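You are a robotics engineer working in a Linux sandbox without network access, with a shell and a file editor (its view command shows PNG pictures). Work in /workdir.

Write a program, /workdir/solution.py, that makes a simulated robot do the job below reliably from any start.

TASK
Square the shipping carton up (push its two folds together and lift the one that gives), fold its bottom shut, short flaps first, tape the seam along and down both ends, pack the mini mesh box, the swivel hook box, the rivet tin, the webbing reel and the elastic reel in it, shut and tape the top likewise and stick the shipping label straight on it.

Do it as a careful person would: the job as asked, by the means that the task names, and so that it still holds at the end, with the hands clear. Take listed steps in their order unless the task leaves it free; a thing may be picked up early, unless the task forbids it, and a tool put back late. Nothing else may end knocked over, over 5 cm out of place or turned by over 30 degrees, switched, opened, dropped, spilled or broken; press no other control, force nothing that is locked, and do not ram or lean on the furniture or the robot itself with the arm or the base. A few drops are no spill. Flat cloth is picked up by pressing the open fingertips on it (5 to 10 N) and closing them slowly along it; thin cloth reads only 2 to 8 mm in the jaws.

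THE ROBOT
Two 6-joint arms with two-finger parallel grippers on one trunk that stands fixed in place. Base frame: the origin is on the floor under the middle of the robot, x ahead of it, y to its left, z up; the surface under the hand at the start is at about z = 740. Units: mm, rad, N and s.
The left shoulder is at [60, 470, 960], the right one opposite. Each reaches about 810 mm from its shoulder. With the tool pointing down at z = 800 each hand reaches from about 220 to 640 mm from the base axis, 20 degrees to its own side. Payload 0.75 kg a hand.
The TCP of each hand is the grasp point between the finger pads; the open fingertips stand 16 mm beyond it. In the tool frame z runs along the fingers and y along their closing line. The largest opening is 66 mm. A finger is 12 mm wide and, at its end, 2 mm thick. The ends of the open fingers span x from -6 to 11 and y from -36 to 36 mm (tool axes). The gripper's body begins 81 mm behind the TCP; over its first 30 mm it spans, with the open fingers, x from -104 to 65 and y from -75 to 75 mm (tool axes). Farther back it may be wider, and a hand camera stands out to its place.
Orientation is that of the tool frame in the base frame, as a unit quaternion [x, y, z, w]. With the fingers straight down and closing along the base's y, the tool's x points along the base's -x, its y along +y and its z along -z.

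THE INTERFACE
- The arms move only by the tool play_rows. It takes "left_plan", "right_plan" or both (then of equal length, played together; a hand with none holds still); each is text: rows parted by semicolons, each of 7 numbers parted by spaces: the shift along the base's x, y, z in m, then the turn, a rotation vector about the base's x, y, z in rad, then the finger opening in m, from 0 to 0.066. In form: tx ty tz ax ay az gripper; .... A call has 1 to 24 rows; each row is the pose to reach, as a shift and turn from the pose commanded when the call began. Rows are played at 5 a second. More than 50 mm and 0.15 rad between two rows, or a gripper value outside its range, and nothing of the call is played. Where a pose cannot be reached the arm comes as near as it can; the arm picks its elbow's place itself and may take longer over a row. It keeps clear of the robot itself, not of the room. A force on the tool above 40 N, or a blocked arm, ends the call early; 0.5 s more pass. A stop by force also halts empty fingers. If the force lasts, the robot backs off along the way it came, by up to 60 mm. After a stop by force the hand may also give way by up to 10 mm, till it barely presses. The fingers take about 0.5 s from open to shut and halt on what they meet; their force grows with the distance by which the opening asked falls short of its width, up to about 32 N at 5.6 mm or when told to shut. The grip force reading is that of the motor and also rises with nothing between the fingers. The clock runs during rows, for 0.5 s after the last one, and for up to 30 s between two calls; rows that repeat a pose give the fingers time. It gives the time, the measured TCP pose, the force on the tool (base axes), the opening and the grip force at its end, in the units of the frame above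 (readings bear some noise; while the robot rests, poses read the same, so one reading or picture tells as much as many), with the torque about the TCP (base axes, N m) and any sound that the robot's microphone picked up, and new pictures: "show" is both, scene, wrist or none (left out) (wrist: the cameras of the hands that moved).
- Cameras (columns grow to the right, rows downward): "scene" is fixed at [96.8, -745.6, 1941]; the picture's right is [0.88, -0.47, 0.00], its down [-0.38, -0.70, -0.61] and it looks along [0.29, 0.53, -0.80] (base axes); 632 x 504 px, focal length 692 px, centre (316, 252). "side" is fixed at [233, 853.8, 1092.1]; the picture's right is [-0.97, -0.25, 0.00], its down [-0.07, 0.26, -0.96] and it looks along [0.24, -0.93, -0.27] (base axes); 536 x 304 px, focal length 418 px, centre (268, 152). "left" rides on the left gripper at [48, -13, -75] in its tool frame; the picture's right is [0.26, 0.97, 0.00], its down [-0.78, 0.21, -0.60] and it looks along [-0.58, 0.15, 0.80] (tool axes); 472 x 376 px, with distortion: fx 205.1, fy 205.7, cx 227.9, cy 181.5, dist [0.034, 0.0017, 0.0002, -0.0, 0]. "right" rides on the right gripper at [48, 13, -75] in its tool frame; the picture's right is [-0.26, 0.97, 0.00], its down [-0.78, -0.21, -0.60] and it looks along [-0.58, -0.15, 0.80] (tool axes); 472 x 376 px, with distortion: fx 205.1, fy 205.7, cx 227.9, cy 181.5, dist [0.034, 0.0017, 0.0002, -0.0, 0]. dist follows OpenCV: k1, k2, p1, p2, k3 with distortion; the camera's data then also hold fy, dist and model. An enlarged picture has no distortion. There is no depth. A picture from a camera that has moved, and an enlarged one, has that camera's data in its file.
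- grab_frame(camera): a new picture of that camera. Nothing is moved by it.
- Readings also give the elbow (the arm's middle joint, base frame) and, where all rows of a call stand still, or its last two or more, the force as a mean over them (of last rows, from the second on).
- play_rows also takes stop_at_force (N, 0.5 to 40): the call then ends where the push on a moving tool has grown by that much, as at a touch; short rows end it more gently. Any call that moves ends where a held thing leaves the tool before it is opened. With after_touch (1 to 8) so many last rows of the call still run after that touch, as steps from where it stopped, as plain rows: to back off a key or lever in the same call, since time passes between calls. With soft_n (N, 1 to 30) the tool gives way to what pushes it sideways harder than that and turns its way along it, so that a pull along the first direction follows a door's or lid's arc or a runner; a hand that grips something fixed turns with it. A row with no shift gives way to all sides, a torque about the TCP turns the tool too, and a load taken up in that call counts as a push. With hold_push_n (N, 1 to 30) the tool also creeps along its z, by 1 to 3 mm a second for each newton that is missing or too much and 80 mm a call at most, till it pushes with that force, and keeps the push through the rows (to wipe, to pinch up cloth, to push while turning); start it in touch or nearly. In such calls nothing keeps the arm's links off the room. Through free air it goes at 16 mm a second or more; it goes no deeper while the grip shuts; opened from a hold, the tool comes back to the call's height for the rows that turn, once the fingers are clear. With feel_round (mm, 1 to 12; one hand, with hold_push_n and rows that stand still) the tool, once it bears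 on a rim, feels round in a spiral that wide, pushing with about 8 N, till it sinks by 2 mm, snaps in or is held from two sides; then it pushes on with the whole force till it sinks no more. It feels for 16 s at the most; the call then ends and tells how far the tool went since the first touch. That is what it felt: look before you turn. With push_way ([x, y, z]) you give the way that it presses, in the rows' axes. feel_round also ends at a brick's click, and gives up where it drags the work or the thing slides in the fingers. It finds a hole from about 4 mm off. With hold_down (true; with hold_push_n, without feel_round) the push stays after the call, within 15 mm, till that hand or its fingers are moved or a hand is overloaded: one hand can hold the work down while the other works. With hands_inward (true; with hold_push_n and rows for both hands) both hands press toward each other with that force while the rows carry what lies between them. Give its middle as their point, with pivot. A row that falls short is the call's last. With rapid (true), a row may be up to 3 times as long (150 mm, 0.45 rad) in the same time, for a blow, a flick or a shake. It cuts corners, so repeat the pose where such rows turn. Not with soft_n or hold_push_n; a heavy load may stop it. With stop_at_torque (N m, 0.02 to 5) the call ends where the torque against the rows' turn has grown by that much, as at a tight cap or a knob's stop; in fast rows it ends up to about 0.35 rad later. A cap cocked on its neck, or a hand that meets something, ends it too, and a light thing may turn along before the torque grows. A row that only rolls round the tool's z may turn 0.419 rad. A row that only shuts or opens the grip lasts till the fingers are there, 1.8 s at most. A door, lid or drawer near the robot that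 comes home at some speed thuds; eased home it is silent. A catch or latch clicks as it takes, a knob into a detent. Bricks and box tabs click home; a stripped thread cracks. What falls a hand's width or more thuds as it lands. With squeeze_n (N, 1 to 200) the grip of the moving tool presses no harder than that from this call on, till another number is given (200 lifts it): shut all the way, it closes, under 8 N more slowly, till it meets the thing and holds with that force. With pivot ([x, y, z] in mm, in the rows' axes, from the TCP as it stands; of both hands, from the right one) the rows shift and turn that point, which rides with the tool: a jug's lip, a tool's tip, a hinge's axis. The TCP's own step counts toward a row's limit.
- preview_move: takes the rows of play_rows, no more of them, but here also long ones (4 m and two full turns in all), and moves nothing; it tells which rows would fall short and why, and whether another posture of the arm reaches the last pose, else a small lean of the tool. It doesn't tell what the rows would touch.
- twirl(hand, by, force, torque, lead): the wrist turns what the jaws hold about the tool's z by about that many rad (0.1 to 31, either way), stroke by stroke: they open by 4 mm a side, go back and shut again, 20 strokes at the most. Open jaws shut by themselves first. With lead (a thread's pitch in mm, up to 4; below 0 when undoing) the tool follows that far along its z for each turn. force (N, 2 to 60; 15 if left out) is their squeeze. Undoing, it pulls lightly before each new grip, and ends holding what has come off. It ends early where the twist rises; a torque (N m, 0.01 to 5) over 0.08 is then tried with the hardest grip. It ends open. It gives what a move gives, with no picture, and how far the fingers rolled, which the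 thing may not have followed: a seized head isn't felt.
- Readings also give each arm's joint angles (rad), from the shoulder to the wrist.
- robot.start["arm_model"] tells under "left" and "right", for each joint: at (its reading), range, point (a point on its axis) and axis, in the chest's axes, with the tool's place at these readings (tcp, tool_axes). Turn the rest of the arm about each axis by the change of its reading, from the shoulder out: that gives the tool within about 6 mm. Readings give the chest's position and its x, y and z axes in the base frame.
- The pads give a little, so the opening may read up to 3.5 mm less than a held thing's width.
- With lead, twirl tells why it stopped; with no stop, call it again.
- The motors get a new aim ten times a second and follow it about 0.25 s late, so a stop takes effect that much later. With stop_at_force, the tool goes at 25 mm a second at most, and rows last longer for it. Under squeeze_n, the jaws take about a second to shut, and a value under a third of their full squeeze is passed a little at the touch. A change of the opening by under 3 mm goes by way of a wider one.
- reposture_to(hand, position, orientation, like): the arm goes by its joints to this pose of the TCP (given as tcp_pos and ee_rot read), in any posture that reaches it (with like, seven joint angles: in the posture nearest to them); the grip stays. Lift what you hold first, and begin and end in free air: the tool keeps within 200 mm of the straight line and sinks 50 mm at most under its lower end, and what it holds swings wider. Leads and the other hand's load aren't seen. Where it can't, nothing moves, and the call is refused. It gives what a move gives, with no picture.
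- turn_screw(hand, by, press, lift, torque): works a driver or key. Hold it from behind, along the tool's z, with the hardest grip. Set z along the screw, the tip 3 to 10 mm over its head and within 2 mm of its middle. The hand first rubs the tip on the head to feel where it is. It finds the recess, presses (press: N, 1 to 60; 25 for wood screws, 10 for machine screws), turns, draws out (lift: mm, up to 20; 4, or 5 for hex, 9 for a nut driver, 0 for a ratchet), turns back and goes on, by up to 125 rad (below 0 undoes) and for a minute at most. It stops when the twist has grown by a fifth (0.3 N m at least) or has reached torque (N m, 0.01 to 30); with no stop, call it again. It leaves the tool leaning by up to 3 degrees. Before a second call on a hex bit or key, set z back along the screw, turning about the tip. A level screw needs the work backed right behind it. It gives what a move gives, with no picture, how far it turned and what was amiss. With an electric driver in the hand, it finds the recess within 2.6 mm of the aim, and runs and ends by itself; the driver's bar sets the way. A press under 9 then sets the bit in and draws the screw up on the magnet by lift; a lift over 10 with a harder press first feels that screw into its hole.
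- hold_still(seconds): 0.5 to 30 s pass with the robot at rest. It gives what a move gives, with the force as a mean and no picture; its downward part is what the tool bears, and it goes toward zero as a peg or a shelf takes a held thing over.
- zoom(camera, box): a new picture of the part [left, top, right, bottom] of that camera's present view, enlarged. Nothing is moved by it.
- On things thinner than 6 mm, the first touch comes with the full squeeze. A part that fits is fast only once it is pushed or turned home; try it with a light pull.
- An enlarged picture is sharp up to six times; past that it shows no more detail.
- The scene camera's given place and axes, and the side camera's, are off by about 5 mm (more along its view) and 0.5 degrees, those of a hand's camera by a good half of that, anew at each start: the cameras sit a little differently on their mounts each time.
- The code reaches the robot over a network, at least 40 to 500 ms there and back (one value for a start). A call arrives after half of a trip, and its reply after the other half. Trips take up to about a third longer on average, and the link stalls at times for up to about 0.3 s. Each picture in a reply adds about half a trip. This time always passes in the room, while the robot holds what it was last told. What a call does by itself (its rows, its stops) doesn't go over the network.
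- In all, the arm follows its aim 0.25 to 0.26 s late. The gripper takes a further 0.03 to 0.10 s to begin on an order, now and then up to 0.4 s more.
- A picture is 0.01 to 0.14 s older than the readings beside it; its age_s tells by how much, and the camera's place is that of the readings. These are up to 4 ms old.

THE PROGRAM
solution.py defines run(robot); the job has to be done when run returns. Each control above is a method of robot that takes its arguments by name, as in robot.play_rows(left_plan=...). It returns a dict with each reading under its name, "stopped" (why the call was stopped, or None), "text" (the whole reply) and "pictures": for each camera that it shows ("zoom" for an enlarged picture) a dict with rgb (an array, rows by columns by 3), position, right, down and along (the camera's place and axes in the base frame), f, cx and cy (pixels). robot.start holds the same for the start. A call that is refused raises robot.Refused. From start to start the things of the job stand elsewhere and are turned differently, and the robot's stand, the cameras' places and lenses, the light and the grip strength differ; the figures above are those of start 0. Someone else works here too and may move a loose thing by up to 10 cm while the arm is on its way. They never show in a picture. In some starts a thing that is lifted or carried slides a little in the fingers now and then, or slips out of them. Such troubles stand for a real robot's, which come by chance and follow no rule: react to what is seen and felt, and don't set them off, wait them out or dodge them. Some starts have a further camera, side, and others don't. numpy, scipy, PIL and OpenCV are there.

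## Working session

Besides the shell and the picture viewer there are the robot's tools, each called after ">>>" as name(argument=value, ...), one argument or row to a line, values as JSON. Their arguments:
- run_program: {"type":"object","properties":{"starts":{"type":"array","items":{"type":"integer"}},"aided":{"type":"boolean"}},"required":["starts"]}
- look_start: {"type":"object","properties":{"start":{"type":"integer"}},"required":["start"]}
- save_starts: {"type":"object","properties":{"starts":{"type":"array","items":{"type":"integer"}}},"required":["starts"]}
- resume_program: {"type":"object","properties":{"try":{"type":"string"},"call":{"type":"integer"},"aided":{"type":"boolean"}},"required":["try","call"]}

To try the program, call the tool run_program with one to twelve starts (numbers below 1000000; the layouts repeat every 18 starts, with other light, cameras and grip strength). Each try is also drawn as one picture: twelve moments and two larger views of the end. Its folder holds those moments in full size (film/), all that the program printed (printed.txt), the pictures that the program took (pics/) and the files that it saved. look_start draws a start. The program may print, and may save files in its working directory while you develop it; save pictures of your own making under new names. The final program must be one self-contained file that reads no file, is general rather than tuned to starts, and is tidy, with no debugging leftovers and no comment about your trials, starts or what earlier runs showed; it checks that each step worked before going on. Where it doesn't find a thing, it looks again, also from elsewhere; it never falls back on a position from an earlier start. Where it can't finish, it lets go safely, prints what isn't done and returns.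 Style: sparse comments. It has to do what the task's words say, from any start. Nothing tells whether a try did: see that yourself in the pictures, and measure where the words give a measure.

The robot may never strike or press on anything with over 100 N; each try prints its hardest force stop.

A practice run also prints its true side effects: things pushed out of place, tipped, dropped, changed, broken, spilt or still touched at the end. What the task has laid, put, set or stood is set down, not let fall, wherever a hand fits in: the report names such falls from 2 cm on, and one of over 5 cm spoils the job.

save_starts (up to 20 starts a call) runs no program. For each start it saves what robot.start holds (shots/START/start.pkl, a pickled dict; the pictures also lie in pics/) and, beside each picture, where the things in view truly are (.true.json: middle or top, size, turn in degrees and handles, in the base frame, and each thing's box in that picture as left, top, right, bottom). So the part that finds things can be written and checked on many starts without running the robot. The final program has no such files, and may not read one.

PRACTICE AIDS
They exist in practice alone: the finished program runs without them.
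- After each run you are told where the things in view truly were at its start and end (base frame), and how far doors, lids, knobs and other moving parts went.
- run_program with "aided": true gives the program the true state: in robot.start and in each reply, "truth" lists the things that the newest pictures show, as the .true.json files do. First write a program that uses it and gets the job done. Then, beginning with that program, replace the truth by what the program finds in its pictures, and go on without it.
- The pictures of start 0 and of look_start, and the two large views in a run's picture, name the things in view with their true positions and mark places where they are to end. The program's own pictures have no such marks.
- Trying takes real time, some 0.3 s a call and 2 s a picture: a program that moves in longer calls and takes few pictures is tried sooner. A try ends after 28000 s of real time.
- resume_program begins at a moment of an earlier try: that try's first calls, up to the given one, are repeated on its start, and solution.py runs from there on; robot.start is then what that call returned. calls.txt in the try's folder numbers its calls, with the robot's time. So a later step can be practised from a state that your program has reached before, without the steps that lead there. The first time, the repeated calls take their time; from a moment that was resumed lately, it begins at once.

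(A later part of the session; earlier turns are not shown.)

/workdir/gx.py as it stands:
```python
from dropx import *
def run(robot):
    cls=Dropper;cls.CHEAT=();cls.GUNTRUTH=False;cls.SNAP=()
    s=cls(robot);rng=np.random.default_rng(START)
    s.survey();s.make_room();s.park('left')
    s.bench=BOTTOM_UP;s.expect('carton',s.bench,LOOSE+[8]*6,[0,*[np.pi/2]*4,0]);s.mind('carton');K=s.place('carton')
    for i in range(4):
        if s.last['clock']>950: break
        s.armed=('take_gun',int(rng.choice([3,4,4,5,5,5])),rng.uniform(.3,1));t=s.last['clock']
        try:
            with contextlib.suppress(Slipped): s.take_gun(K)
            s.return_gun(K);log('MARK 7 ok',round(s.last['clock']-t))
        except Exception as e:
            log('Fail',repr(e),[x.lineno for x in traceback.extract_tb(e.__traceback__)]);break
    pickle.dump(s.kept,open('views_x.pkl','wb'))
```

>>> run_program(
  starts=[0,1,3,4,5,8,10,15,16],
  aided=true,
)

```text
start 0: the program crashed; ended at 0 s after 0 calls; force stops 0; side effects: none; picture: runs/101_start0/film.png
truly, at the start (base frame, mm): shipping carton middle [445.0, -60.0, 742.0], turned -84.0 degrees; mini mesh box middle [599.0, 242.0, 762.0], turned -106.0 degrees; shipping carton inside top [400.0, -65.0, 828.0], turned -84.0 degrees; swivel hook box middle [529.0, 308.0, 757.0], turned -106.0 degrees; rivet tin middle [502.0, 210.0, 756.0], turned -106.0 degrees; webbing reel middle [447.0, 337.0, 759.0], turned -106.0 degrees; elastic reel middle [420.0, 240.0, 765.0], turned -106.0 degrees; shipping label middle [636.0, -415.0, 815.0], turned -95.0 degrees; shipping carton left bottom flap middle [351.0, -35.0, 749.0], turned to 0.0 degrees (shut 90.0, open 0.0); shipping carton front bottom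 flap middle [351.0, -70.0, 742.0], turned to 0.0 degrees (shut 90.0, open 0.0); shipping carton left wall middle [441.0, -25.0, 749.0], turned to 2.0 degrees (shut 90.0, open 0.0); picking tray middle [512.0, 266.0, 746.0], turned -106.0 degrees; shipping carton back bottom flap middle [370.0, -239.0, 752.0], turned to 0.0 degrees (shut 90.0, open 0.0); shipping carton back wall middle [463.0, -229.0, 752.0], turned to 178.0 degrees (shut 90.0, open 0.0); shipping carton left top flap middle [530.0, -15.0, 749.0], turned to 0.0 degrees (shut 90.0, open 0.0); shipping carton right bottom flap middle [378.0, -274.0, 745.0], turned to -0.0 degrees (shut 90.0, open 0.0)
truly, at the end (base frame, mm): shipping carton middle [445.0, -60.0, 742.0], turned -84.0 degrees; mini mesh box middle [599.0, 242.0, 762.0], turned -106.0 degrees; shipping carton inside top [400.0, -65.0, 828.0], turned -84.0 degrees; swivel hook box middle [529.0, 308.0, 757.0], turned -106.0 degrees; rivet tin middle [502.0, 210.0, 756.0], turned -106.0 degrees; webbing reel middle [447.0, 337.0, 759.0], turned -106.0 degrees; elastic reel middle [420.0, 240.0, 765.0], turned -106.0 degrees; shipping label middle [636.0, -415.0, 815.0], turned -95.0 degrees; shipping carton left bottom flap middle [351.0, -35.0, 749.0], turned to 0.0 degrees (shut 90.0, open 0.0); shipping carton front bottom flap middle [351.0, -70.0, 742.0], turned to 0.0 degrees (shut 90.0, open 0.0); shipping carton left wall middle [441.0, -25.0, 749.0], turned to 2.0 degrees (shut 90.0, open 0.0); picking tray middle [512.0, 266.0, 746.0], turned -106.0 degrees; shipping carton back bottom flap middle [370.0, -239.0, 752.0], turned to 0.0 degrees (shut 90.0, open 0.0); shipping carton back wall middle [463.0, -229.0, 752.0],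 turned to 178.0 degrees (shut 90.0, open 0.0); shipping carton left top flap middle [530.0, -15.0, 749.0], turned to 0.0 degrees (shut 90.0, open 0.0); shipping carton right bottom flap middle [378.0, -274.0, 745.0], turned to -0.0 degrees (shut 90.0, open 0.0)
truly, parts that move: shipping carton left bottom flap turns from 90 (shut) to 0 (open) degrees: 0 at the start, 0 to 0 on the way, 0 at the end; shipping carton front bottom flap turns from 90 (shut) to 0 (open) degrees: 0 at the start, 0 to 0 on the way, 0 at the end; shipping carton left wall turns from 90 (shut) to 0 (open) degrees: 2 at the start, 2 to 2 on the way, 2 at the end; shipping carton back bottom flap turns from 90 (shut) to 0 (open) degrees: 0 at the start, 0 to 0 on the way, 0 at the end; shipping carton back wall turns from 90 (shut) to 0 (open) degrees: 178 at the start, 178 to 178 on the way, 178 at the end; shipping carton left top flap turns from 90 (shut) to 0 (open) degrees: 0 at the start, 0 to 0 on the way, 0 at the end; shipping carton right bottom flap turns from 90 (shut) to 0 (open) degrees: -0 at the start, -0 to -0 on the way, -0 at the end
Traceback (most recent call last):
  File "solution.py", line 1, in <module>
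    from gx import *
ModuleNotFoundError: No module named 'gx'

start 1: the program crashed; ended at 0 s after 0 calls; force stops 0; side effects: none; picture: runs/101_start1/film.png
truly, at the start (base frame, mm): shipping carton middle [426.0, 79.0, 742.0], turned -89.0 degrees; mini mesh box middle [742.0, 366.0, 762.0], turned -78.0 degrees; shipping carton inside top [382.0, 78.0, 828.0], turned -89.0 degrees; swivel hook box middle [650.0, 392.0, 757.0], turned -78.0 degrees; rivet tin middle [671.0, 293.0, 756.0], turned -78.0 degrees; webbing reel middle [564.0, 378.0, 759.0], turned -78.0 degrees; elastic reel middle [585.0, 281.0, 765.0], turned -78.0 degrees; shipping label middle [690.0, -325.0, 815.0], turned -92.0 degrees; shipping carton back bottom flap middle [336.0, -93.0, 752.0], turned to 0.0 degrees (shut 90.0, open 0.0); shipping carton right bottom flap middle [341.0, -128.0, 745.0], turned to -0.0 degrees (shut 90.0, open 0.0); shipping carton front bottom flap middle [333.0, 77.0, 742.0], turned to 0.0 degrees (shut 90.0, open 0.0); shipping carton left bottom flap middle [336.0, 112.0, 749.0], turned to 0.0 degrees (shut 90.0, open 0.0); shipping carton back wall middle [430.0, -91.0, 752.0], turned to 178.0 degrees (shut 90.0, open 0.0); shipping carton left wall middle [426.0, 114.0, 749.0], turned to 2.0 degrees (shut 90.0, open 0.0); picking tray middle [654.0, 347.0, 746.0], turned -78.0 degrees; shipping carton left top flap middle [516.0, 116.0, 749.0], turned to 0.0 degrees (shut 90.0, open 0.0)
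truly, at the end (base frame, mm): shipping carton middle [426.0, 79.0, 742.0], turned -89.0 degrees; mini mesh box middle [742.0, 366.0, 762.0], turned -78.0 degrees; shipping carton inside top [382.0, 78.0, 828.0], turned -89.0 degrees; swivel hook box middle [650.0, 392.0, 757.0], turned -78.0 degrees; rivet tin middle [671.0, 293.0, 756.0], turned -78.0 degrees; webbing reel middle [564.0, 378.0, 759.0], turned -78.0 degrees; elastic reel middle [585.0, 281.0, 765.0], turned -78.0 degrees; shipping label middle [690.0, -325.0, 815.0], turned -92.0 degrees; shipping carton back bottom flap middle [336.0, -93.0, 752.0], turned to 0.0 degrees (shut 90.0, open 0.0); shipping carton right bottom flap middle [341.0, -128.0, 745.0], turned to -0.0 degrees (shut 90.0, open 0.0); shipping carton front bottom flap middle [333.0, 77.0, 742.0], turned to 0.0 degrees (shut 90.0, open 0.0); shipping carton left bottom flap middle [336.0, 112.0, 749.0], turned to 0.0 degrees (shut 90.0, open 0.0); shipping carton back wall middle [430.0, -91.0, 752.0], turned to 178.0 degrees (shut 90.0, open 0.0); shipping carton left wall middle [426.0, 114.0, 749.0], turned to 2.0 degrees (shut 90.0, open 0.0); picking tray middle [654.0, 347.0, 746.0], turned -78.0 degrees; shipping carton left top flap middle [516.0, 116.0, 749.0], turned to 0.0 degrees (shut 90.0, open 0.0)
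truly, parts that move: shipping carton back bottom flap turns from 90 (shut) to 0 (open) degrees: 0 at the start, 0 to 0 on the way, 0 at the end; shipping carton right bottom flap turns from 90 (shut) to 0 (open) degrees: -0 at the start, -0 to -0 on the way, -0 at the end; shipping carton front bottom flap turns from 90 (shut) to 0 (open) degrees: 0 at the start, 0 to 0 on the way, 0 at the end; shipping carton left bottom flap turns from 90 (shut) to 0 (open) degrees: 0 at the start, 0 to 0 on the way, 0 at the end; shipping carton back wall turns from 90 (shut) to 0 (open) degrees: 178 at the start, 178 to 178 on the way, 178 at the end; shipping carton left wall turns from 90 (shut) to 0 (open) degrees: 2 at the start, 2 to 2 on the way, 2 at the end; shipping carton left top flap turns from 90 (shut) to 0 (open) degrees: 0 at the start, 0 to 0 on the way, 0 at the end
Traceback (most recent call last):
  File "solution.py", line 1, in <module>
    from gx import *
ModuleNotFoundError: No module named 'gx'

start 3: the program crashed; ended at 0 s after 0 calls; force stops 0; side effects: none; picture: runs/101_start3/film.png
truly, at the start (base frame, mm): shipping carton middle [484.0, -4.0, 742.0], turned -120.0 degrees; mini mesh box middle [550.0, 313.0, 762.0], turned 96.0 degrees; shipping carton inside top [445.0, 18.0, 828.0], turned -120.0 degrees; swivel hook box middle [639.0, 277.0, 757.0], turned 96.0 degrees; rivet tin middle [629.0, 379.0, 756.0], turned 96.0 degrees; webbing reel middle [726.0, 281.0, 759.0], turned 96.0 degrees; elastic reel middle [716.0, 381.0, 765.0], turned 96.0 degrees; shipping label middle [697.0, -387.0, 815.0], turned -78.0 degrees; shipping carton back bottom flap middle [319.0, -106.0, 752.0], turned to 0.0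 degrees (shut 90.0, open 0.0); shipping carton back wall middle [400.0, -152.0, 752.0], turned to 178.0 degrees (shut 90.0, open 0.0); shipping carton right bottom flap middle [305.0, -138.0, 745.0], turned to -0.0 degrees (shut 90.0, open 0.0); shipping carton right wall middle [383.0, -183.0, 745.0], turned to 2.0 degrees (shut 90.0, open 0.0); shipping carton front bottom flap middle [402.0, 42.0, 742.0], turned to 0.0 degrees (shut 90.0, open 0.0); shipping carton left bottom flap middle [423.0, 71.0, 749.0], turned to 0.0 degrees (shut 90.0, open 0.0); shipping carton back top flap middle [482.0, -198.0, 752.0], turned to 0.0 degrees (shut 90.0, open 0.0); shipping carton left wall middle [501.0, 26.0, 749.0], turned to 2.0 degrees (shut 90.0, open 0.0)
truly, at the end (base frame, mm): shipping carton middle [484.0, -4.0, 742.0], turned -120.0 degrees; mini mesh box middle [550.0, 313.0, 762.0], turned 96.0 degrees; shipping carton inside top [445.0, 18.0, 828.0], turned -120.0 degrees; swivel hook box middle [639.0, 277.0, 757.0], turned 96.0 degrees; rivet tin middle [629.0, 379.0, 756.0], turned 96.0 degrees; webbing reel middle [726.0, 281.0, 759.0], turned 96.0 degrees; elastic reel middle [716.0, 381.0, 765.0], turned 96.0 degrees; shipping label middle [697.0, -387.0, 815.0], turned -78.0 degrees; shipping carton back bottom flap middle [319.0, -106.0, 752.0], turned to 0.0 degrees (shut 90.0, open 0.0); shipping carton back wall middle [400.0, -152.0, 752.0], turned to 178.0 degrees (shut 90.0, open 0.0); shipping carton right bottom flap middle [305.0, -138.0, 745.0], turned to -0.0 degrees (shut 90.0, open 0.0); shipping carton right wall middle [383.0, -183.0, 745.0], turned to 2.0 degrees (shut 90.0, open 0.0); shipping carton front bottom flap middle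 [402.0, 42.0, 742.0], turned to 0.0 degrees (shut 90.0, open 0.0); shipping carton left bottom flap middle [423.0, 71.0, 749.0], turned to 0.0 degrees (shut 90.0, open 0.0); shipping carton back top flap middle [482.0, -198.0, 752.0], turned to 0.0 degrees (shut 90.0, open 0.0); shipping carton left wall middle [501.0, 26.0, 749.0], turned to 2.0 degrees (shut 90.0, open 0.0)
truly, parts that move: shipping carton back bottom flap turns from 90 (shut) to 0 (open) degrees: 0 at the start, 0 to 0 on the way, 0 at the end; shipping carton back wall turns from 90 (shut) to 0 (open) degrees: 178 at the start, 178 to 178 on the way, 178 at the end; shipping carton right bottom flap turns from 90 (shut) to 0 (open) degrees: -0 at the start, -0 to -0 on the way, -0 at the end; shipping carton right wall turns from 90 (shut) to 0 (open) degrees: 2 at the start, 2 to 2 on the way, 2 at the end; shipping carton front bottom flap turns from 90 (shut) to 0 (open) degrees: 0 at the start, 0 to 0 on the way, 0 at the end; shipping carton left bottom flap turns from 90 (shut) to 0 (open) degrees: 0 at the start, 0 to 0 on the way, 0 at the end; shipping carton back top flap turns from 90 (shut) to 0 (open) degrees: 0 at the start, 0 to 0 on the way, 0 at the end; shipping carton left wall turns from 90 (shut) to 0 (open) degrees: 2 at the start, 2 to 2 on the way, 2 at the end
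Traceback (most recent call last):
  File "solution.py", line 1, in <module>
    from gx import *
ModuleNotFoundError: No module named 'gx'

start 4: the program crashed; ended at 0 s after 0 calls; force stops 0; side effects: none; picture: runs/101_start4/film.png
truly, at the start (base frame, mm): shipping carton middle [401.0, -1.0, 742.0], turned -95.0 degrees; mini mesh box middle [512.0, 334.0, 762.0], turned 74.0 degrees; shipping carton inside top [356.0, 4.0, 828.0], turned -95.0 degrees; swivel hook box middle [582.0, 267.0, 757.0], turned 74.0 degrees; rivet tin middle [609.0, 365.0, 756.0], turned 74.0 degrees; webbing reel middle [664.0, 239.0, 759.0], turned 74.0 degrees; elastic reel middle [691.0, 335.0, 765.0], turned 74.0 degrees; shipping label middle [657.0, -380.0, 815.0], turned -90.0 degrees; shipping carton back bottom flap middle [291.0, -161.0, 752.0], turned to 0.0 degrees (shut 90.0, open 0.0); shipping carton back wall middle [385.0, -170.0, 752.0], turned to 178.0 degrees (shut 90.0, open 0.0); shipping carton right bottom flap middle [292.0, -196.0, 745.0], turned to -0.0 degrees (shut 90.0, open 0.0); shipping carton right wall middle [381.0, -205.0, 745.0], turned to 2.0 degrees (shut 90.0, open 0.0); shipping carton front bottom flap middle [307.0, 8.0, 742.0], turned to 0.0 degrees (shut 90.0, open 0.0); shipping carton left bottom flap middle [314.0, 43.0, 749.0], turned to 0.0 degrees (shut 90.0, open 0.0); shipping carton left wall middle [404.0, 34.0, 749.0], turned to 2.0 degrees (shut 90.0, open 0.0); shipping carton back top flap middle [478.0, -178.0, 752.0], turned to 0.0 degrees (shut 90.0, open 0.0)
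truly, at the end (base frame, mm): shipping carton middle [401.0, -1.0, 742.0], turned -95.0 degrees; mini mesh box middle [512.0, 334.0, 762.0], turned 74.0 degrees; shipping carton inside top [356.0, 4.0, 828.0], turned -95.0 degrees; swivel hook box middle [582.0, 267.0, 757.0], turned 74.0 degrees; rivet tin middle [609.0, 365.0, 756.0], turned 74.0 degrees; webbing reel middle [664.0, 239.0, 759.0], turned 74.0 degrees; elastic reel middle [691.0, 335.0, 765.0], turned 74.0 degrees; shipping label middle [657.0, -380.0, 815.0], turned -90.0 degrees; shipping carton back bottom flap middle [291.0, -161.0, 752.0], turned to 0.0 degrees (shut 90.0, open 0.0); shipping carton back wall middle [385.0, -170.0, 752.0], turned to 178.0 degrees (shut 90.0, open 0.0); shipping carton right bottom flap middle [292.0, -196.0, 745.0], turned to -0.0 degrees (shut 90.0, open 0.0); shipping carton right wall middle [381.0, -205.0, 745.0], turned to 2.0 degrees (shut 90.0, open 0.0); shipping carton front bottom flap middle [307.0, 8.0, 742.0], turned to 0.0 degrees (shut 90.0, open 0.0); shipping carton left bottom flap middle [314.0, 43.0, 749.0], turned to 0.0 degrees (shut 90.0, open 0.0); shipping carton left wall middle [404.0, 34.0, 749.0], turned to 2.0 degrees (shut 90.0, open 0.0); shipping carton back top flap middle [478.0, -178.0, 752.0], turned to 0.0 degrees (shut 90.0, open 0.0)
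truly, parts that move: shipping carton back bottom flap turns from 90 (shut) to 0 (open) degrees: 0 at the start, 0 to 0 on the way, 0 at the end; shipping carton back wall turns from 90 (shut) to 0 (open) degrees: 178 at the start, 178 to 178 on the way, 178 at the end; shipping carton right bottom flap turns from 90 (shut) to 0 (open) degrees: -0 at the start, -0 to -0 on the way, -0 at the end; shipping carton right wall turns from 90 (shut) to 0 (open) degrees: 2 at the start, 2 to 2 on the way, 2 at the end; shipping carton front bottom flap turns from 90 (shut) to 0 (open) degrees: 0 at the start, 0 to 0 on the way, 0 at the end; shipping carton left bottom flap turns from 90 (shut) to 0 (open) degrees: 0 at the start, 0 to 0 on the way, 0 at the end; shipping carton left wall turns from 90 (shut) to 0 (open) degrees: 2 at the start, 2 to 2 on the way, 2 at the end; shipping carton back top flap turns from 90 (shut) to 0 (open) degrees: 0 at the start, 0 to 0 on the way, 0 at the end
Traceback (most recent call last):
  File "solution.py", line 1, in <module>
    from gx import *
ModuleNotFoundError: No module named 'gx'

start 5: the program crashed; ended at 0 s after 0 calls; force stops 0; side effects: none; picture: runs/101_start5/film.png
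truly, at the start (base frame, mm): shipping carton middle [315.0, -4.0, 742.0], turned -85.0 degrees; mini mesh box middle [648.0, 251.0, 762.0], turned -86.0 degrees; shipping carton inside top [270.0, -8.0, 828.0], turned -85.0 degrees; swivel hook box middle [560.0, 290.0, 757.0], turned -86.0 degrees; rivet tin middle [567.0, 188.0, 756.0], turned -86.0 degrees; webbing reel middle [473.0, 289.0, 759.0], turned -86.0 degrees; elastic reel middle [479.0, 189.0, 765.0], turned -86.0 degrees; shipping label middle [706.0, -410.0, 815.0], turned -89.0 degrees; shipping carton back wall middle [329.0, -174.0, 752.0], turned to 178.0 degrees (shut 90.0, open 0.0); shipping carton left top flap middle [402.0, 38.0, 749.0], turned to 0.0 degrees (shut 90.0, open 0.0); shipping carton left wall middle [312.0, 31.0, 749.0], turned to 2.0 degrees (shut 90.0, open 0.0); shipping carton back top flap middle [423.0, -166.0, 752.0], turned to 0.0 degrees (shut 90.0, open 0.0); shipping carton back bottom flap middle [236.0, -182.0, 752.0], turned to 0.0 degrees (shut 90.0, open 0.0); shipping carton front top flap middle [408.0, 4.0, 742.0], turned to 0.0 degrees (shut 90.0, open 0.0); picking tray middle [558.0, 245.0, 746.0], turned -86.0 degrees; shipping carton front bottom flap middle [221.0, -12.0, 742.0], turned to 0.0 degrees (shut 90.0, open 0.0)
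truly, at the end (base frame, mm): shipping carton middle [315.0, -4.0, 742.0], turned -85.0 degrees; mini mesh box middle [648.0, 251.0, 762.0], turned -86.0 degrees; shipping carton inside top [270.0, -8.0, 828.0], turned -85.0 degrees; swivel hook box middle [560.0, 290.0, 757.0], turned -86.0 degrees; rivet tin middle [567.0, 188.0, 756.0], turned -86.0 degrees; webbing reel middle [473.0, 289.0, 759.0], turned -86.0 degrees; elastic reel middle [479.0, 189.0, 765.0], turned -86.0 degrees; shipping label middle [706.0, -410.0, 815.0], turned -89.0 degrees; shipping carton back wall middle [329.0, -174.0, 752.0], turned to 178.0 degrees (shut 90.0, open 0.0); shipping carton left top flap middle [402.0, 38.0, 749.0], turned to 0.0 degrees (shut 90.0, open 0.0); shipping carton left wall middle [312.0, 31.0, 749.0], turned to 2.0 degrees (shut 90.0, open 0.0); shipping carton back top flap middle [423.0, -166.0, 752.0], turned to 0.0 degrees (shut 90.0, open 0.0); shipping carton back bottom flap middle [236.0, -182.0, 752.0], turned to 0.0 degrees (shut 90.0, open 0.0); shipping carton front top flap middle [408.0, 4.0, 742.0], turned to 0.0 degrees (shut 90.0, open 0.0); picking tray middle [558.0, 245.0, 746.0], turned -86.0 degrees; shipping carton front bottom flap middle [221.0, -12.0, 742.0], turned to 0.0 degrees (shut 90.0, open 0.0)
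truly, parts that move: shipping carton back wall turns from 90 (shut) to 0 (open) degrees: 178 at the start, 178 to 178 on the way, 178 at the end; shipping carton left top flap turns from 90 (shut) to 0 (open) degrees: 0 at the start, 0 to 0 on the way, 0 at the end; shipping carton left wall turns from 90 (shut) to 0 (open) degrees: 2 at the start, 2 to 2 on the way, 2 at the end; shipping carton back top flap turns from 90 (shut) to 0 (open) degrees: 0 at the start, 0 to 0 on the way, 0 at the end; shipping carton back bottom flap turns from 90 (shut) to 0 (open) degrees: 0 at the start, 0 to 0 on the way, 0 at the end; shipping carton front top flap turns from 90 (shut) to 0 (open) degrees: 0 at the start, 0 to 0 on the way, 0 at the end; shipping carton front bottom flap turns from 90 (shut) to 0 (open) degrees: 0 at the start, 0 to 0 on the way, 0 at the end
Traceback (most recent call last):
  File "solution.py", line 1, in <module>
    from gx import *
ModuleNotFoundError: No module named 'gx'

start 8: the program crashed; ended at 0 s after 0 calls; force stops 0; side effects: none; picture: runs/101_start8/film.png
truly, at the start (base frame, mm): shipping carton middle [452.0, 128.0, 742.0], turned -118.0 degrees; mini mesh box middle [483.0, 398.0, 762.0], turned 93.0 degrees; shipping carton inside top [413.0, 149.0, 828.0], turned -118.0 degrees; swivel hook box middle [570.0, 357.0, 757.0], turned 93.0 degrees; rivet tin middle [565.0, 459.0, 756.0], turned 93.0 degrees; webbing reel middle [658.0, 357.0, 759.0], turned 93.0 degrees; elastic reel middle [653.0, 457.0, 765.0], turned 93.0 degrees; shipping label middle [644.0, -300.0, 815.0], turned -93.0 degrees; shipping carton back wall middle [371.0, -22.0, 752.0], turned to 178.0 degrees (shut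 90.0, open 0.0); shipping carton right wall middle [354.0, -53.0, 745.0], turned to 2.0 degrees (shut 90.0, open 0.0); shipping carton back bottom flap middle [288.0, 23.0, 752.0], turned to 0.0 degrees (shut 90.0, open 0.0); shipping carton right bottom flap middle [275.0, -10.0, 745.0], turned to -0.0 degrees (shut 90.0, open 0.0); shipping carton back top flap middle [453.0, -66.0, 752.0], turned to 0.0 degrees (shut 90.0, open 0.0); shipping carton right top flap middle [433.0, -95.0, 745.0], turned to -0.0 degrees (shut 90.0, open 0.0); shipping carton front bottom flap middle [369.0, 173.0, 742.0], turned to 0.0 degrees (shut 90.0, open 0.0); shipping carton left wall middle [469.0, 159.0, 749.0], turned to 2.0 degrees (shut 90.0, open 0.0)
truly, at the end (base frame, mm): shipping carton middle [452.0, 128.0, 742.0], turned -118.0 degrees; mini mesh box middle [483.0, 398.0, 762.0], turned 93.0 degrees; shipping carton inside top [413.0, 149.0, 828.0], turned -118.0 degrees; swivel hook box middle [570.0, 357.0, 757.0], turned 93.0 degrees; rivet tin middle [565.0, 459.0, 756.0], turned 93.0 degrees; webbing reel middle [658.0, 357.0, 759.0], turned 93.0 degrees; elastic reel middle [653.0, 457.0, 765.0], turned 93.0 degrees; shipping label middle [644.0, -300.0, 815.0], turned -93.0 degrees; shipping carton back wall middle [371.0, -22.0, 752.0], turned to 178.0 degrees (shut 90.0, open 0.0); shipping carton right wall middle [354.0, -53.0, 745.0], turned to 2.0 degrees (shut 90.0, open 0.0); shipping carton back bottom flap middle [288.0, 23.0, 752.0], turned to 0.0 degrees (shut 90.0, open 0.0); shipping carton right bottom flap middle [275.0, -10.0, 745.0], turned to -0.0 degrees (shut 90.0, open 0.0); shipping carton back top flap middle [453.0, -66.0, 752.0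], turned to 0.0 degrees (shut 90.0, open 0.0); shipping carton right top flap middle [433.0, -95.0, 745.0], turned to -0.0 degrees (shut 90.0, open 0.0); shipping carton front bottom flap middle [369.0, 173.0, 742.0], turned to 0.0 degrees (shut 90.0, open 0.0); shipping carton left wall middle [469.0, 159.0, 749.0], turned to 2.0 degrees (shut 90.0, open 0.0)
truly, parts that move: shipping carton back wall turns from 90 (shut) to 0 (open) degrees: 178 at the start, 178 to 178 on the way, 178 at the end; shipping carton right wall turns from 90 (shut) to 0 (open) degrees: 2 at the start, 2 to 2 on the way, 2 at the end; shipping carton back bottom flap turns from 90 (shut) to 0 (open) degrees: 0 at the start, 0 to 0 on the way, 0 at the end; shipping carton right bottom flap turns from 90 (shut) to 0 (open) degrees: -0 at the start, -0 to -0 on the way, -0 at the end; shipping carton back top flap turns from 90 (shut) to 0 (open) degrees: 0 at the start, 0 to 0 on the way, 0 at the end; shipping carton right top flap turns from 90 (shut) to 0 (open) degrees: -0 at the start, -0 to -0 on the way, -0 at the end; shipping carton front bottom flap turns from 90 (shut) to 0 (open) degrees: 0 at the start, 0 to 0 on the way, 0 at the end; shipping carton left wall turns from 90 (shut) to 0 (open) degrees: 2 at the start, 2 to 2 on the way, 2 at the end
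Traceback (most recent call last):
  File "solution.py", line 1, in <module>
    from gx import *
ModuleNotFoundError: No module named 'gx'

start 10: the program crashed; ended at 0 s after 0 calls; force stops 0; side effects: none; picture: runs/101_start10/film.png
truly, at the start (base frame, mm): shipping carton middle [385.0, 102.0, 742.0], turned -102.0 degrees; mini mesh box middle [605.0, 254.0, 762.0], turned 180.0 degrees; shipping carton inside top [341.0, 111.0, 828.0], turned -102.0 degrees; swivel hook box middle [650.0, 339.0, 757.0], turned 180.0 degrees; rivet tin middle [548.0, 339.0, 756.0], turned 180.0 degrees; webbing reel middle [655.0, 426.0, 759.0], turned 180.0 degrees; elastic reel middle [555.0, 426.0, 765.0], turned 180.0 degrees; shipping label middle [607.0, -333.0, 815.0], turned -76.0 degrees; navy mesh sample middle [309.0, 705.0, 757.0]; shipping carton back bottom flap middle [258.0, -45.0, 752.0], turned to 0.0 degrees (shut 90.0, open 0.0); shipping carton back wall middle [349.0, -64.0, 752.0], turned to 178.0 degrees (shut 90.0, open 0.0); shipping carton right bottom flap middle [254.0, -80.0, 745.0], turned to -0.0 degrees (shut 90.0, open 0.0); shipping carton right wall middle [342.0, -99.0, 745.0], turned to 2.0 degrees (shut 90.0, open 0.0); shipping carton back top flap middle [441.0, -84.0, 752.0], turned to 0.0 degrees (shut 90.0, open 0.0); shipping carton front bottom flap middle [293.0, 122.0, 742.0], turned to 0.0 degrees (shut 90.0, open 0.0); shipping carton left bottom flap middle [304.0, 155.0, 749.0], turned to 0.0 degrees (shut 90.0, open 0.0)
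truly, at the end (base frame, mm): shipping carton middle [385.0, 102.0, 742.0], turned -102.0 degrees; mini mesh box middle [605.0, 254.0, 762.0], turned 180.0 degrees; shipping carton inside top [341.0, 111.0, 828.0], turned -102.0 degrees; swivel hook box middle [650.0, 339.0, 757.0], turned 180.0 degrees; rivet tin middle [548.0, 339.0, 756.0], turned 180.0 degrees; webbing reel middle [655.0, 426.0, 759.0], turned 180.0 degrees; elastic reel middle [555.0, 426.0, 765.0], turned 180.0 degrees; shipping label middle [607.0, -333.0, 815.0], turned -76.0 degrees; navy mesh sample middle [309.0, 705.0, 757.0]; shipping carton back bottom flap middle [258.0, -45.0, 752.0], turned to 0.0 degrees (shut 90.0, open 0.0); shipping carton back wall middle [349.0, -64.0, 752.0], turned to 178.0 degrees (shut 90.0, open 0.0); shipping carton right bottom flap middle [254.0, -80.0, 745.0], turned to -0.0 degrees (shut 90.0, open 0.0); shipping carton right wall middle [342.0, -99.0, 745.0], turned to 2.0 degrees (shut 90.0, open 0.0); shipping carton back top flap middle [441.0, -84.0, 752.0], turned to 0.0 degrees (shut 90.0, open 0.0); shipping carton front bottom flap middle [293.0, 122.0, 742.0], turned to 0.0 degrees (shut 90.0, open 0.0); shipping carton left bottom flap middle [304.0, 155.0, 749.0], turned to 0.0 degrees (shut 90.0, open 0.0)
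truly, parts that move: shipping carton back bottom flap turns from 90 (shut) to 0 (open) degrees: 0 at the start, 0 to 0 on the way, 0 at the end; shipping carton back wall turns from 90 (shut) to 0 (open) degrees: 178 at the start, 178 to 178 on the way, 178 at the end; shipping carton right bottom flap turns from 90 (shut) to 0 (open) degrees: -0 at the start, -0 to -0 on the way, -0 at the end; shipping carton right wall turns from 90 (shut) to 0 (open) degrees: 2 at the start, 2 to 2 on the way, 2 at the end; shipping carton back top flap turns from 90 (shut) to 0 (open) degrees: 0 at the start, 0 to 0 on the way, 0 at the end; shipping carton front bottom flap turns from 90 (shut) to 0 (open) degrees: 0 at the start, 0 to 0 on the way, 0 at the end; shipping carton left bottom flap turns from 90 (shut) to 0 (open) degrees: 0 at the start, 0 to 0 on the way, 0 at the end
Traceback (most recent call last):
  File "solution.py", line 1, in <module>
    from gx import *
ModuleNotFoundError: No module named 'gx'

start 15: the program crashed; ended at 0 s after 0 calls; force stops 0; side effects: none; picture: runs/101_start15/film.png
truly, at the start (base frame, mm): shipping carton middle [453.0, 130.0, 742.0], turned -98.0 degrees; mini mesh box middle [563.0, 517.0, 762.0], turned 0.0 degrees; shipping carton inside top [409.0, 136.0, 828.0], turned -98.0 degrees; swivel hook box middle [518.0, 432.0, 757.0], turned 0.0 degrees; rivet tin middle [620.0, 432.0, 756.0], turned 0.0 degrees; webbing reel middle [513.0, 345.0, 759.0], turned 0.0 degrees; elastic reel middle [613.0, 345.0, 765.0], turned 0.0 degrees; shipping label middle [696.0, -312.0, 815.0], turned -97.0 degrees; shipping carton back bottom flap middle [338.0, -26.0, 752.0], turned to 0.0 degrees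 (shut 90.0, open 0.0); shipping carton right bottom flap middle [337.0, -61.0, 745.0], turned to -0.0 degrees (shut 90.0, open 0.0); shipping carton back wall middle [431.0, -38.0, 752.0], turned to 178.0 degrees (shut 90.0, open 0.0); shipping carton right wall middle [426.0, -73.0, 745.0], turned to 2.0 degrees (shut 90.0, open 0.0); shipping carton front bottom flap middle [360.0, 143.0, 742.0], turned to 0.0 degrees (shut 90.0, open 0.0); shipping carton back top flap middle [524.0, -51.0, 752.0], turned to 0.0 degrees (shut 90.0, open 0.0); shipping carton left bottom flap middle [369.0, 177.0, 749.0], turned to 0.0 degrees (shut 90.0, open 0.0); shipping carton left wall middle [458.0, 165.0, 749.0], turned to 2.0 degrees (shut 90.0, open 0.0)
truly, at the end (base frame, mm): shipping carton middle [453.0, 130.0, 742.0], turned -98.0 degrees; mini mesh box middle [563.0, 517.0, 762.0], turned 0.0 degrees; shipping carton inside top [409.0, 136.0, 828.0], turned -98.0 degrees; swivel hook box middle [518.0, 432.0, 757.0], turned 0.0 degrees; rivet tin middle [620.0, 432.0, 756.0], turned 0.0 degrees; webbing reel middle [513.0, 345.0, 759.0], turned 0.0 degrees; elastic reel middle [613.0, 345.0, 765.0], turned 0.0 degrees; shipping label middle [696.0, -312.0, 815.0], turned -97.0 degrees; shipping carton back bottom flap middle [338.0, -26.0, 752.0], turned to 0.0 degrees (shut 90.0, open 0.0); shipping carton right bottom flap middle [337.0, -61.0, 745.0], turned to -0.0 degrees (shut 90.0, open 0.0); shipping carton back wall middle [431.0, -38.0, 752.0], turned to 178.0 degrees (shut 90.0, open 0.0); shipping carton right wall middle [426.0, -73.0, 745.0], turned to 2.0 degrees (shut 90.0, open 0.0); shipping carton front bottom flap middle [360.0, 143.0, 742.0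], turned to 0.0 degrees (shut 90.0, open 0.0); shipping carton back top flap middle [524.0, -51.0, 752.0], turned to 0.0 degrees (shut 90.0, open 0.0); shipping carton left bottom flap middle [369.0, 177.0, 749.0], turned to 0.0 degrees (shut 90.0, open 0.0); shipping carton left wall middle [458.0, 165.0, 749.0], turned to 2.0 degrees (shut 90.0, open 0.0)
truly, parts that move: shipping carton back bottom flap turns from 90 (shut) to 0 (open) degrees: 0 at the start, 0 to 0 on the way, 0 at the end; shipping carton right bottom flap turns from 90 (shut) to 0 (open) degrees: -0 at the start, -0 to -0 on the way, -0 at the end; shipping carton back wall turns from 90 (shut) to 0 (open) degrees: 178 at the start, 178 to 178 on the way, 178 at the end; shipping carton right wall turns from 90 (shut) to 0 (open) degrees: 2 at the start, 2 to 2 on the way, 2 at the end; shipping carton front bottom flap turns from 90 (shut) to 0 (open) degrees: 0 at the start, 0 to 0 on the way, 0 at the end; shipping carton back top flap turns from 90 (shut) to 0 (open) degrees: 0 at the start, 0 to 0 on the way, 0 at the end; shipping carton left bottom flap turns from 90 (shut) to 0 (open) degrees: 0 at the start, 0 to 0 on the way, 0 at the end; shipping carton left wall turns from 90 (shut) to 0 (open) degrees: 2 at the start, 2 to 2 on the way, 2 at the end
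Traceback (most recent call last):
  File "solution.py", line 1, in <module>
    from gx import *
ModuleNotFoundError: No module named 'gx'

start 16: the program crashed; ended at 0 s after 0 calls; force stops 0; side effects: none; picture: runs/101_start16/film.png
truly, at the start (base frame, mm): shipping carton middle [477.0, -42.0, 742.0], turned -83.0 degrees; mini mesh box middle [524.0, 330.0, 762.0], turned -2.0 degrees; shipping carton inside top [433.0, -47.0, 828.0], turned -83.0 degrees; swivel hook box middle [476.0, 246.0, 757.0], turned -2.0 degrees; rivet tin middle [578.0, 243.0, 756.0], turned -2.0 degrees; webbing reel middle [468.0, 160.0, 759.0], turned -2.0 degrees; elastic reel middle [568.0, 156.0, 765.0], turned -2.0 degrees; shipping label middle [709.0, -440.0, 815.0], turned -115.0 degrees; picking tray middle [521.0, 240.0, 746.0], turned -2.0 degrees; shipping carton front bottom flap middle [384.0, -53.0, 742.0], turned to 0.0 degrees (shut 90.0, open 0.0); shipping carton left bottom flap middle [384.0, -18.0, 749.0], turned to 0.0 degrees (shut 90.0, open 0.0); shipping carton back bottom flap middle [405.0, -222.0, 752.0], turned to 0.0 degrees (shut 90.0, open 0.0); shipping carton right bottom flap middle [413.0, -256.0, 745.0], turned to -0.0 degrees (shut 90.0, open 0.0); shipping carton left wall middle [473.0, -7.0, 749.0], turned to 2.0 degrees (shut 90.0, open 0.0); shipping carton back wall middle [498.0, -211.0, 752.0], turned to 178.0 degrees (shut 90.0, open 0.0); shipping carton right wall middle [502.0, -246.0, 745.0], turned to 2.0 degrees (shut 90.0, open 0.0)
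truly, at the end (base frame, mm): shipping carton middle [477.0, -42.0, 742.0], turned -83.0 degrees; mini mesh box middle [524.0, 330.0, 762.0], turned -2.0 degrees; shipping carton inside top [433.0, -47.0, 828.0], turned -83.0 degrees; swivel hook box middle [476.0, 246.0, 757.0], turned -2.0 degrees; rivet tin middle [578.0, 243.0, 756.0], turned -2.0 degrees; webbing reel middle [468.0, 160.0, 759.0], turned -2.0 degrees; elastic reel middle [568.0, 156.0, 765.0], turned -2.0 degrees; shipping label middle [709.0, -440.0, 815.0], turned -115.0 degrees; picking tray middle [521.0, 240.0, 746.0], turned -2.0 degrees; shipping carton front bottom flap middle [384.0, -53.0, 742.0], turned to 0.0 degrees (shut 90.0, open 0.0); shipping carton left bottom flap middle [384.0, -18.0, 749.0], turned to 0.0 degrees (shut 90.0, open 0.0); shipping carton back bottom flap middle [405.0, -222.0, 752.0], turned to 0.0 degrees (shut 90.0, open 0.0); shipping carton right bottom flap middle [413.0, -256.0, 745.0], turned to -0.0 degrees (shut 90.0, open 0.0); shipping carton left wall middle [473.0, -7.0, 749.0], turned to 2.0 degrees (shut 90.0, open 0.0); shipping carton back wall middle [498.0, -211.0, 752.0], turned to 178.0 degrees (shut 90.0, open 0.0); shipping carton right wall middle [502.0, -246.0, 745.0], turned to 2.0 degrees (shut 90.0, open 0.0)
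truly, parts that move: shipping carton front bottom flap turns from 90 (shut) to 0 (open) degrees: 0 at the start, 0 to 0 on the way, 0 at the end; shipping carton left bottom flap turns from 90 (shut) to 0 (open) degrees: 0 at the start, 0 to 0 on the way, 0 at the end; shipping carton back bottom flap turns from 90 (shut) to 0 (open) degrees: 0 at the start, 0 to 0 on the way, 0 at the end; shipping carton right bottom flap turns from 90 (shut) to 0 (open) degrees: -0 at the start, -0 to -0 on the way, -0 at the end; shipping carton left wall turns from 90 (shut) to 0 (open) degrees: 2 at the start, 2 to 2 on the way, 2 at the end; shipping carton back wall turns from 90 (shut) to 0 (open) degrees: 178 at the start, 178 to 178 on the way, 178 at the end; shipping carton right wall turns from 90 (shut) to 0 (open) degrees: 2 at the start, 2 to 2 on the way, 2 at the end
Traceback (most recent call last):
  File "solution.py", line 1, in <module>
    from gx import *
ModuleNotFoundError: No module named 'gx'
```

```bash
cd /workdir && cat devsol.py; cat runs/100_start127/solution.py; printf "import sys;sys.path.insert(0,'/workdir')\nfrom gx import *\n" > solution.py; (cd /tmp && python3 -c "
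import runpy;d=runpy.run_path('/workdir/solution.py');print(d['run'],d['contextlib'],d['BOTTOM_UP'][0],d['pickle'],d['traceback'])")
```

```text
import sys; sys.path.insert(0,'/workdir')
from dj import *
run=runner(CHEAT=(),GUNTRUTH=True,SNAP=('stand','crack_short','fold_short','carry_carton','crack_long','gather_long','shut_long','turn_over','bend','spread_long','lay_gun','label','take_label'))
import sys;sys.path.insert(0,'/workdir')
from dropx import *
run=runner(cls=Exp,CHEAT=(),GUNTRUTH=False,SNAP=('true_up',))
```

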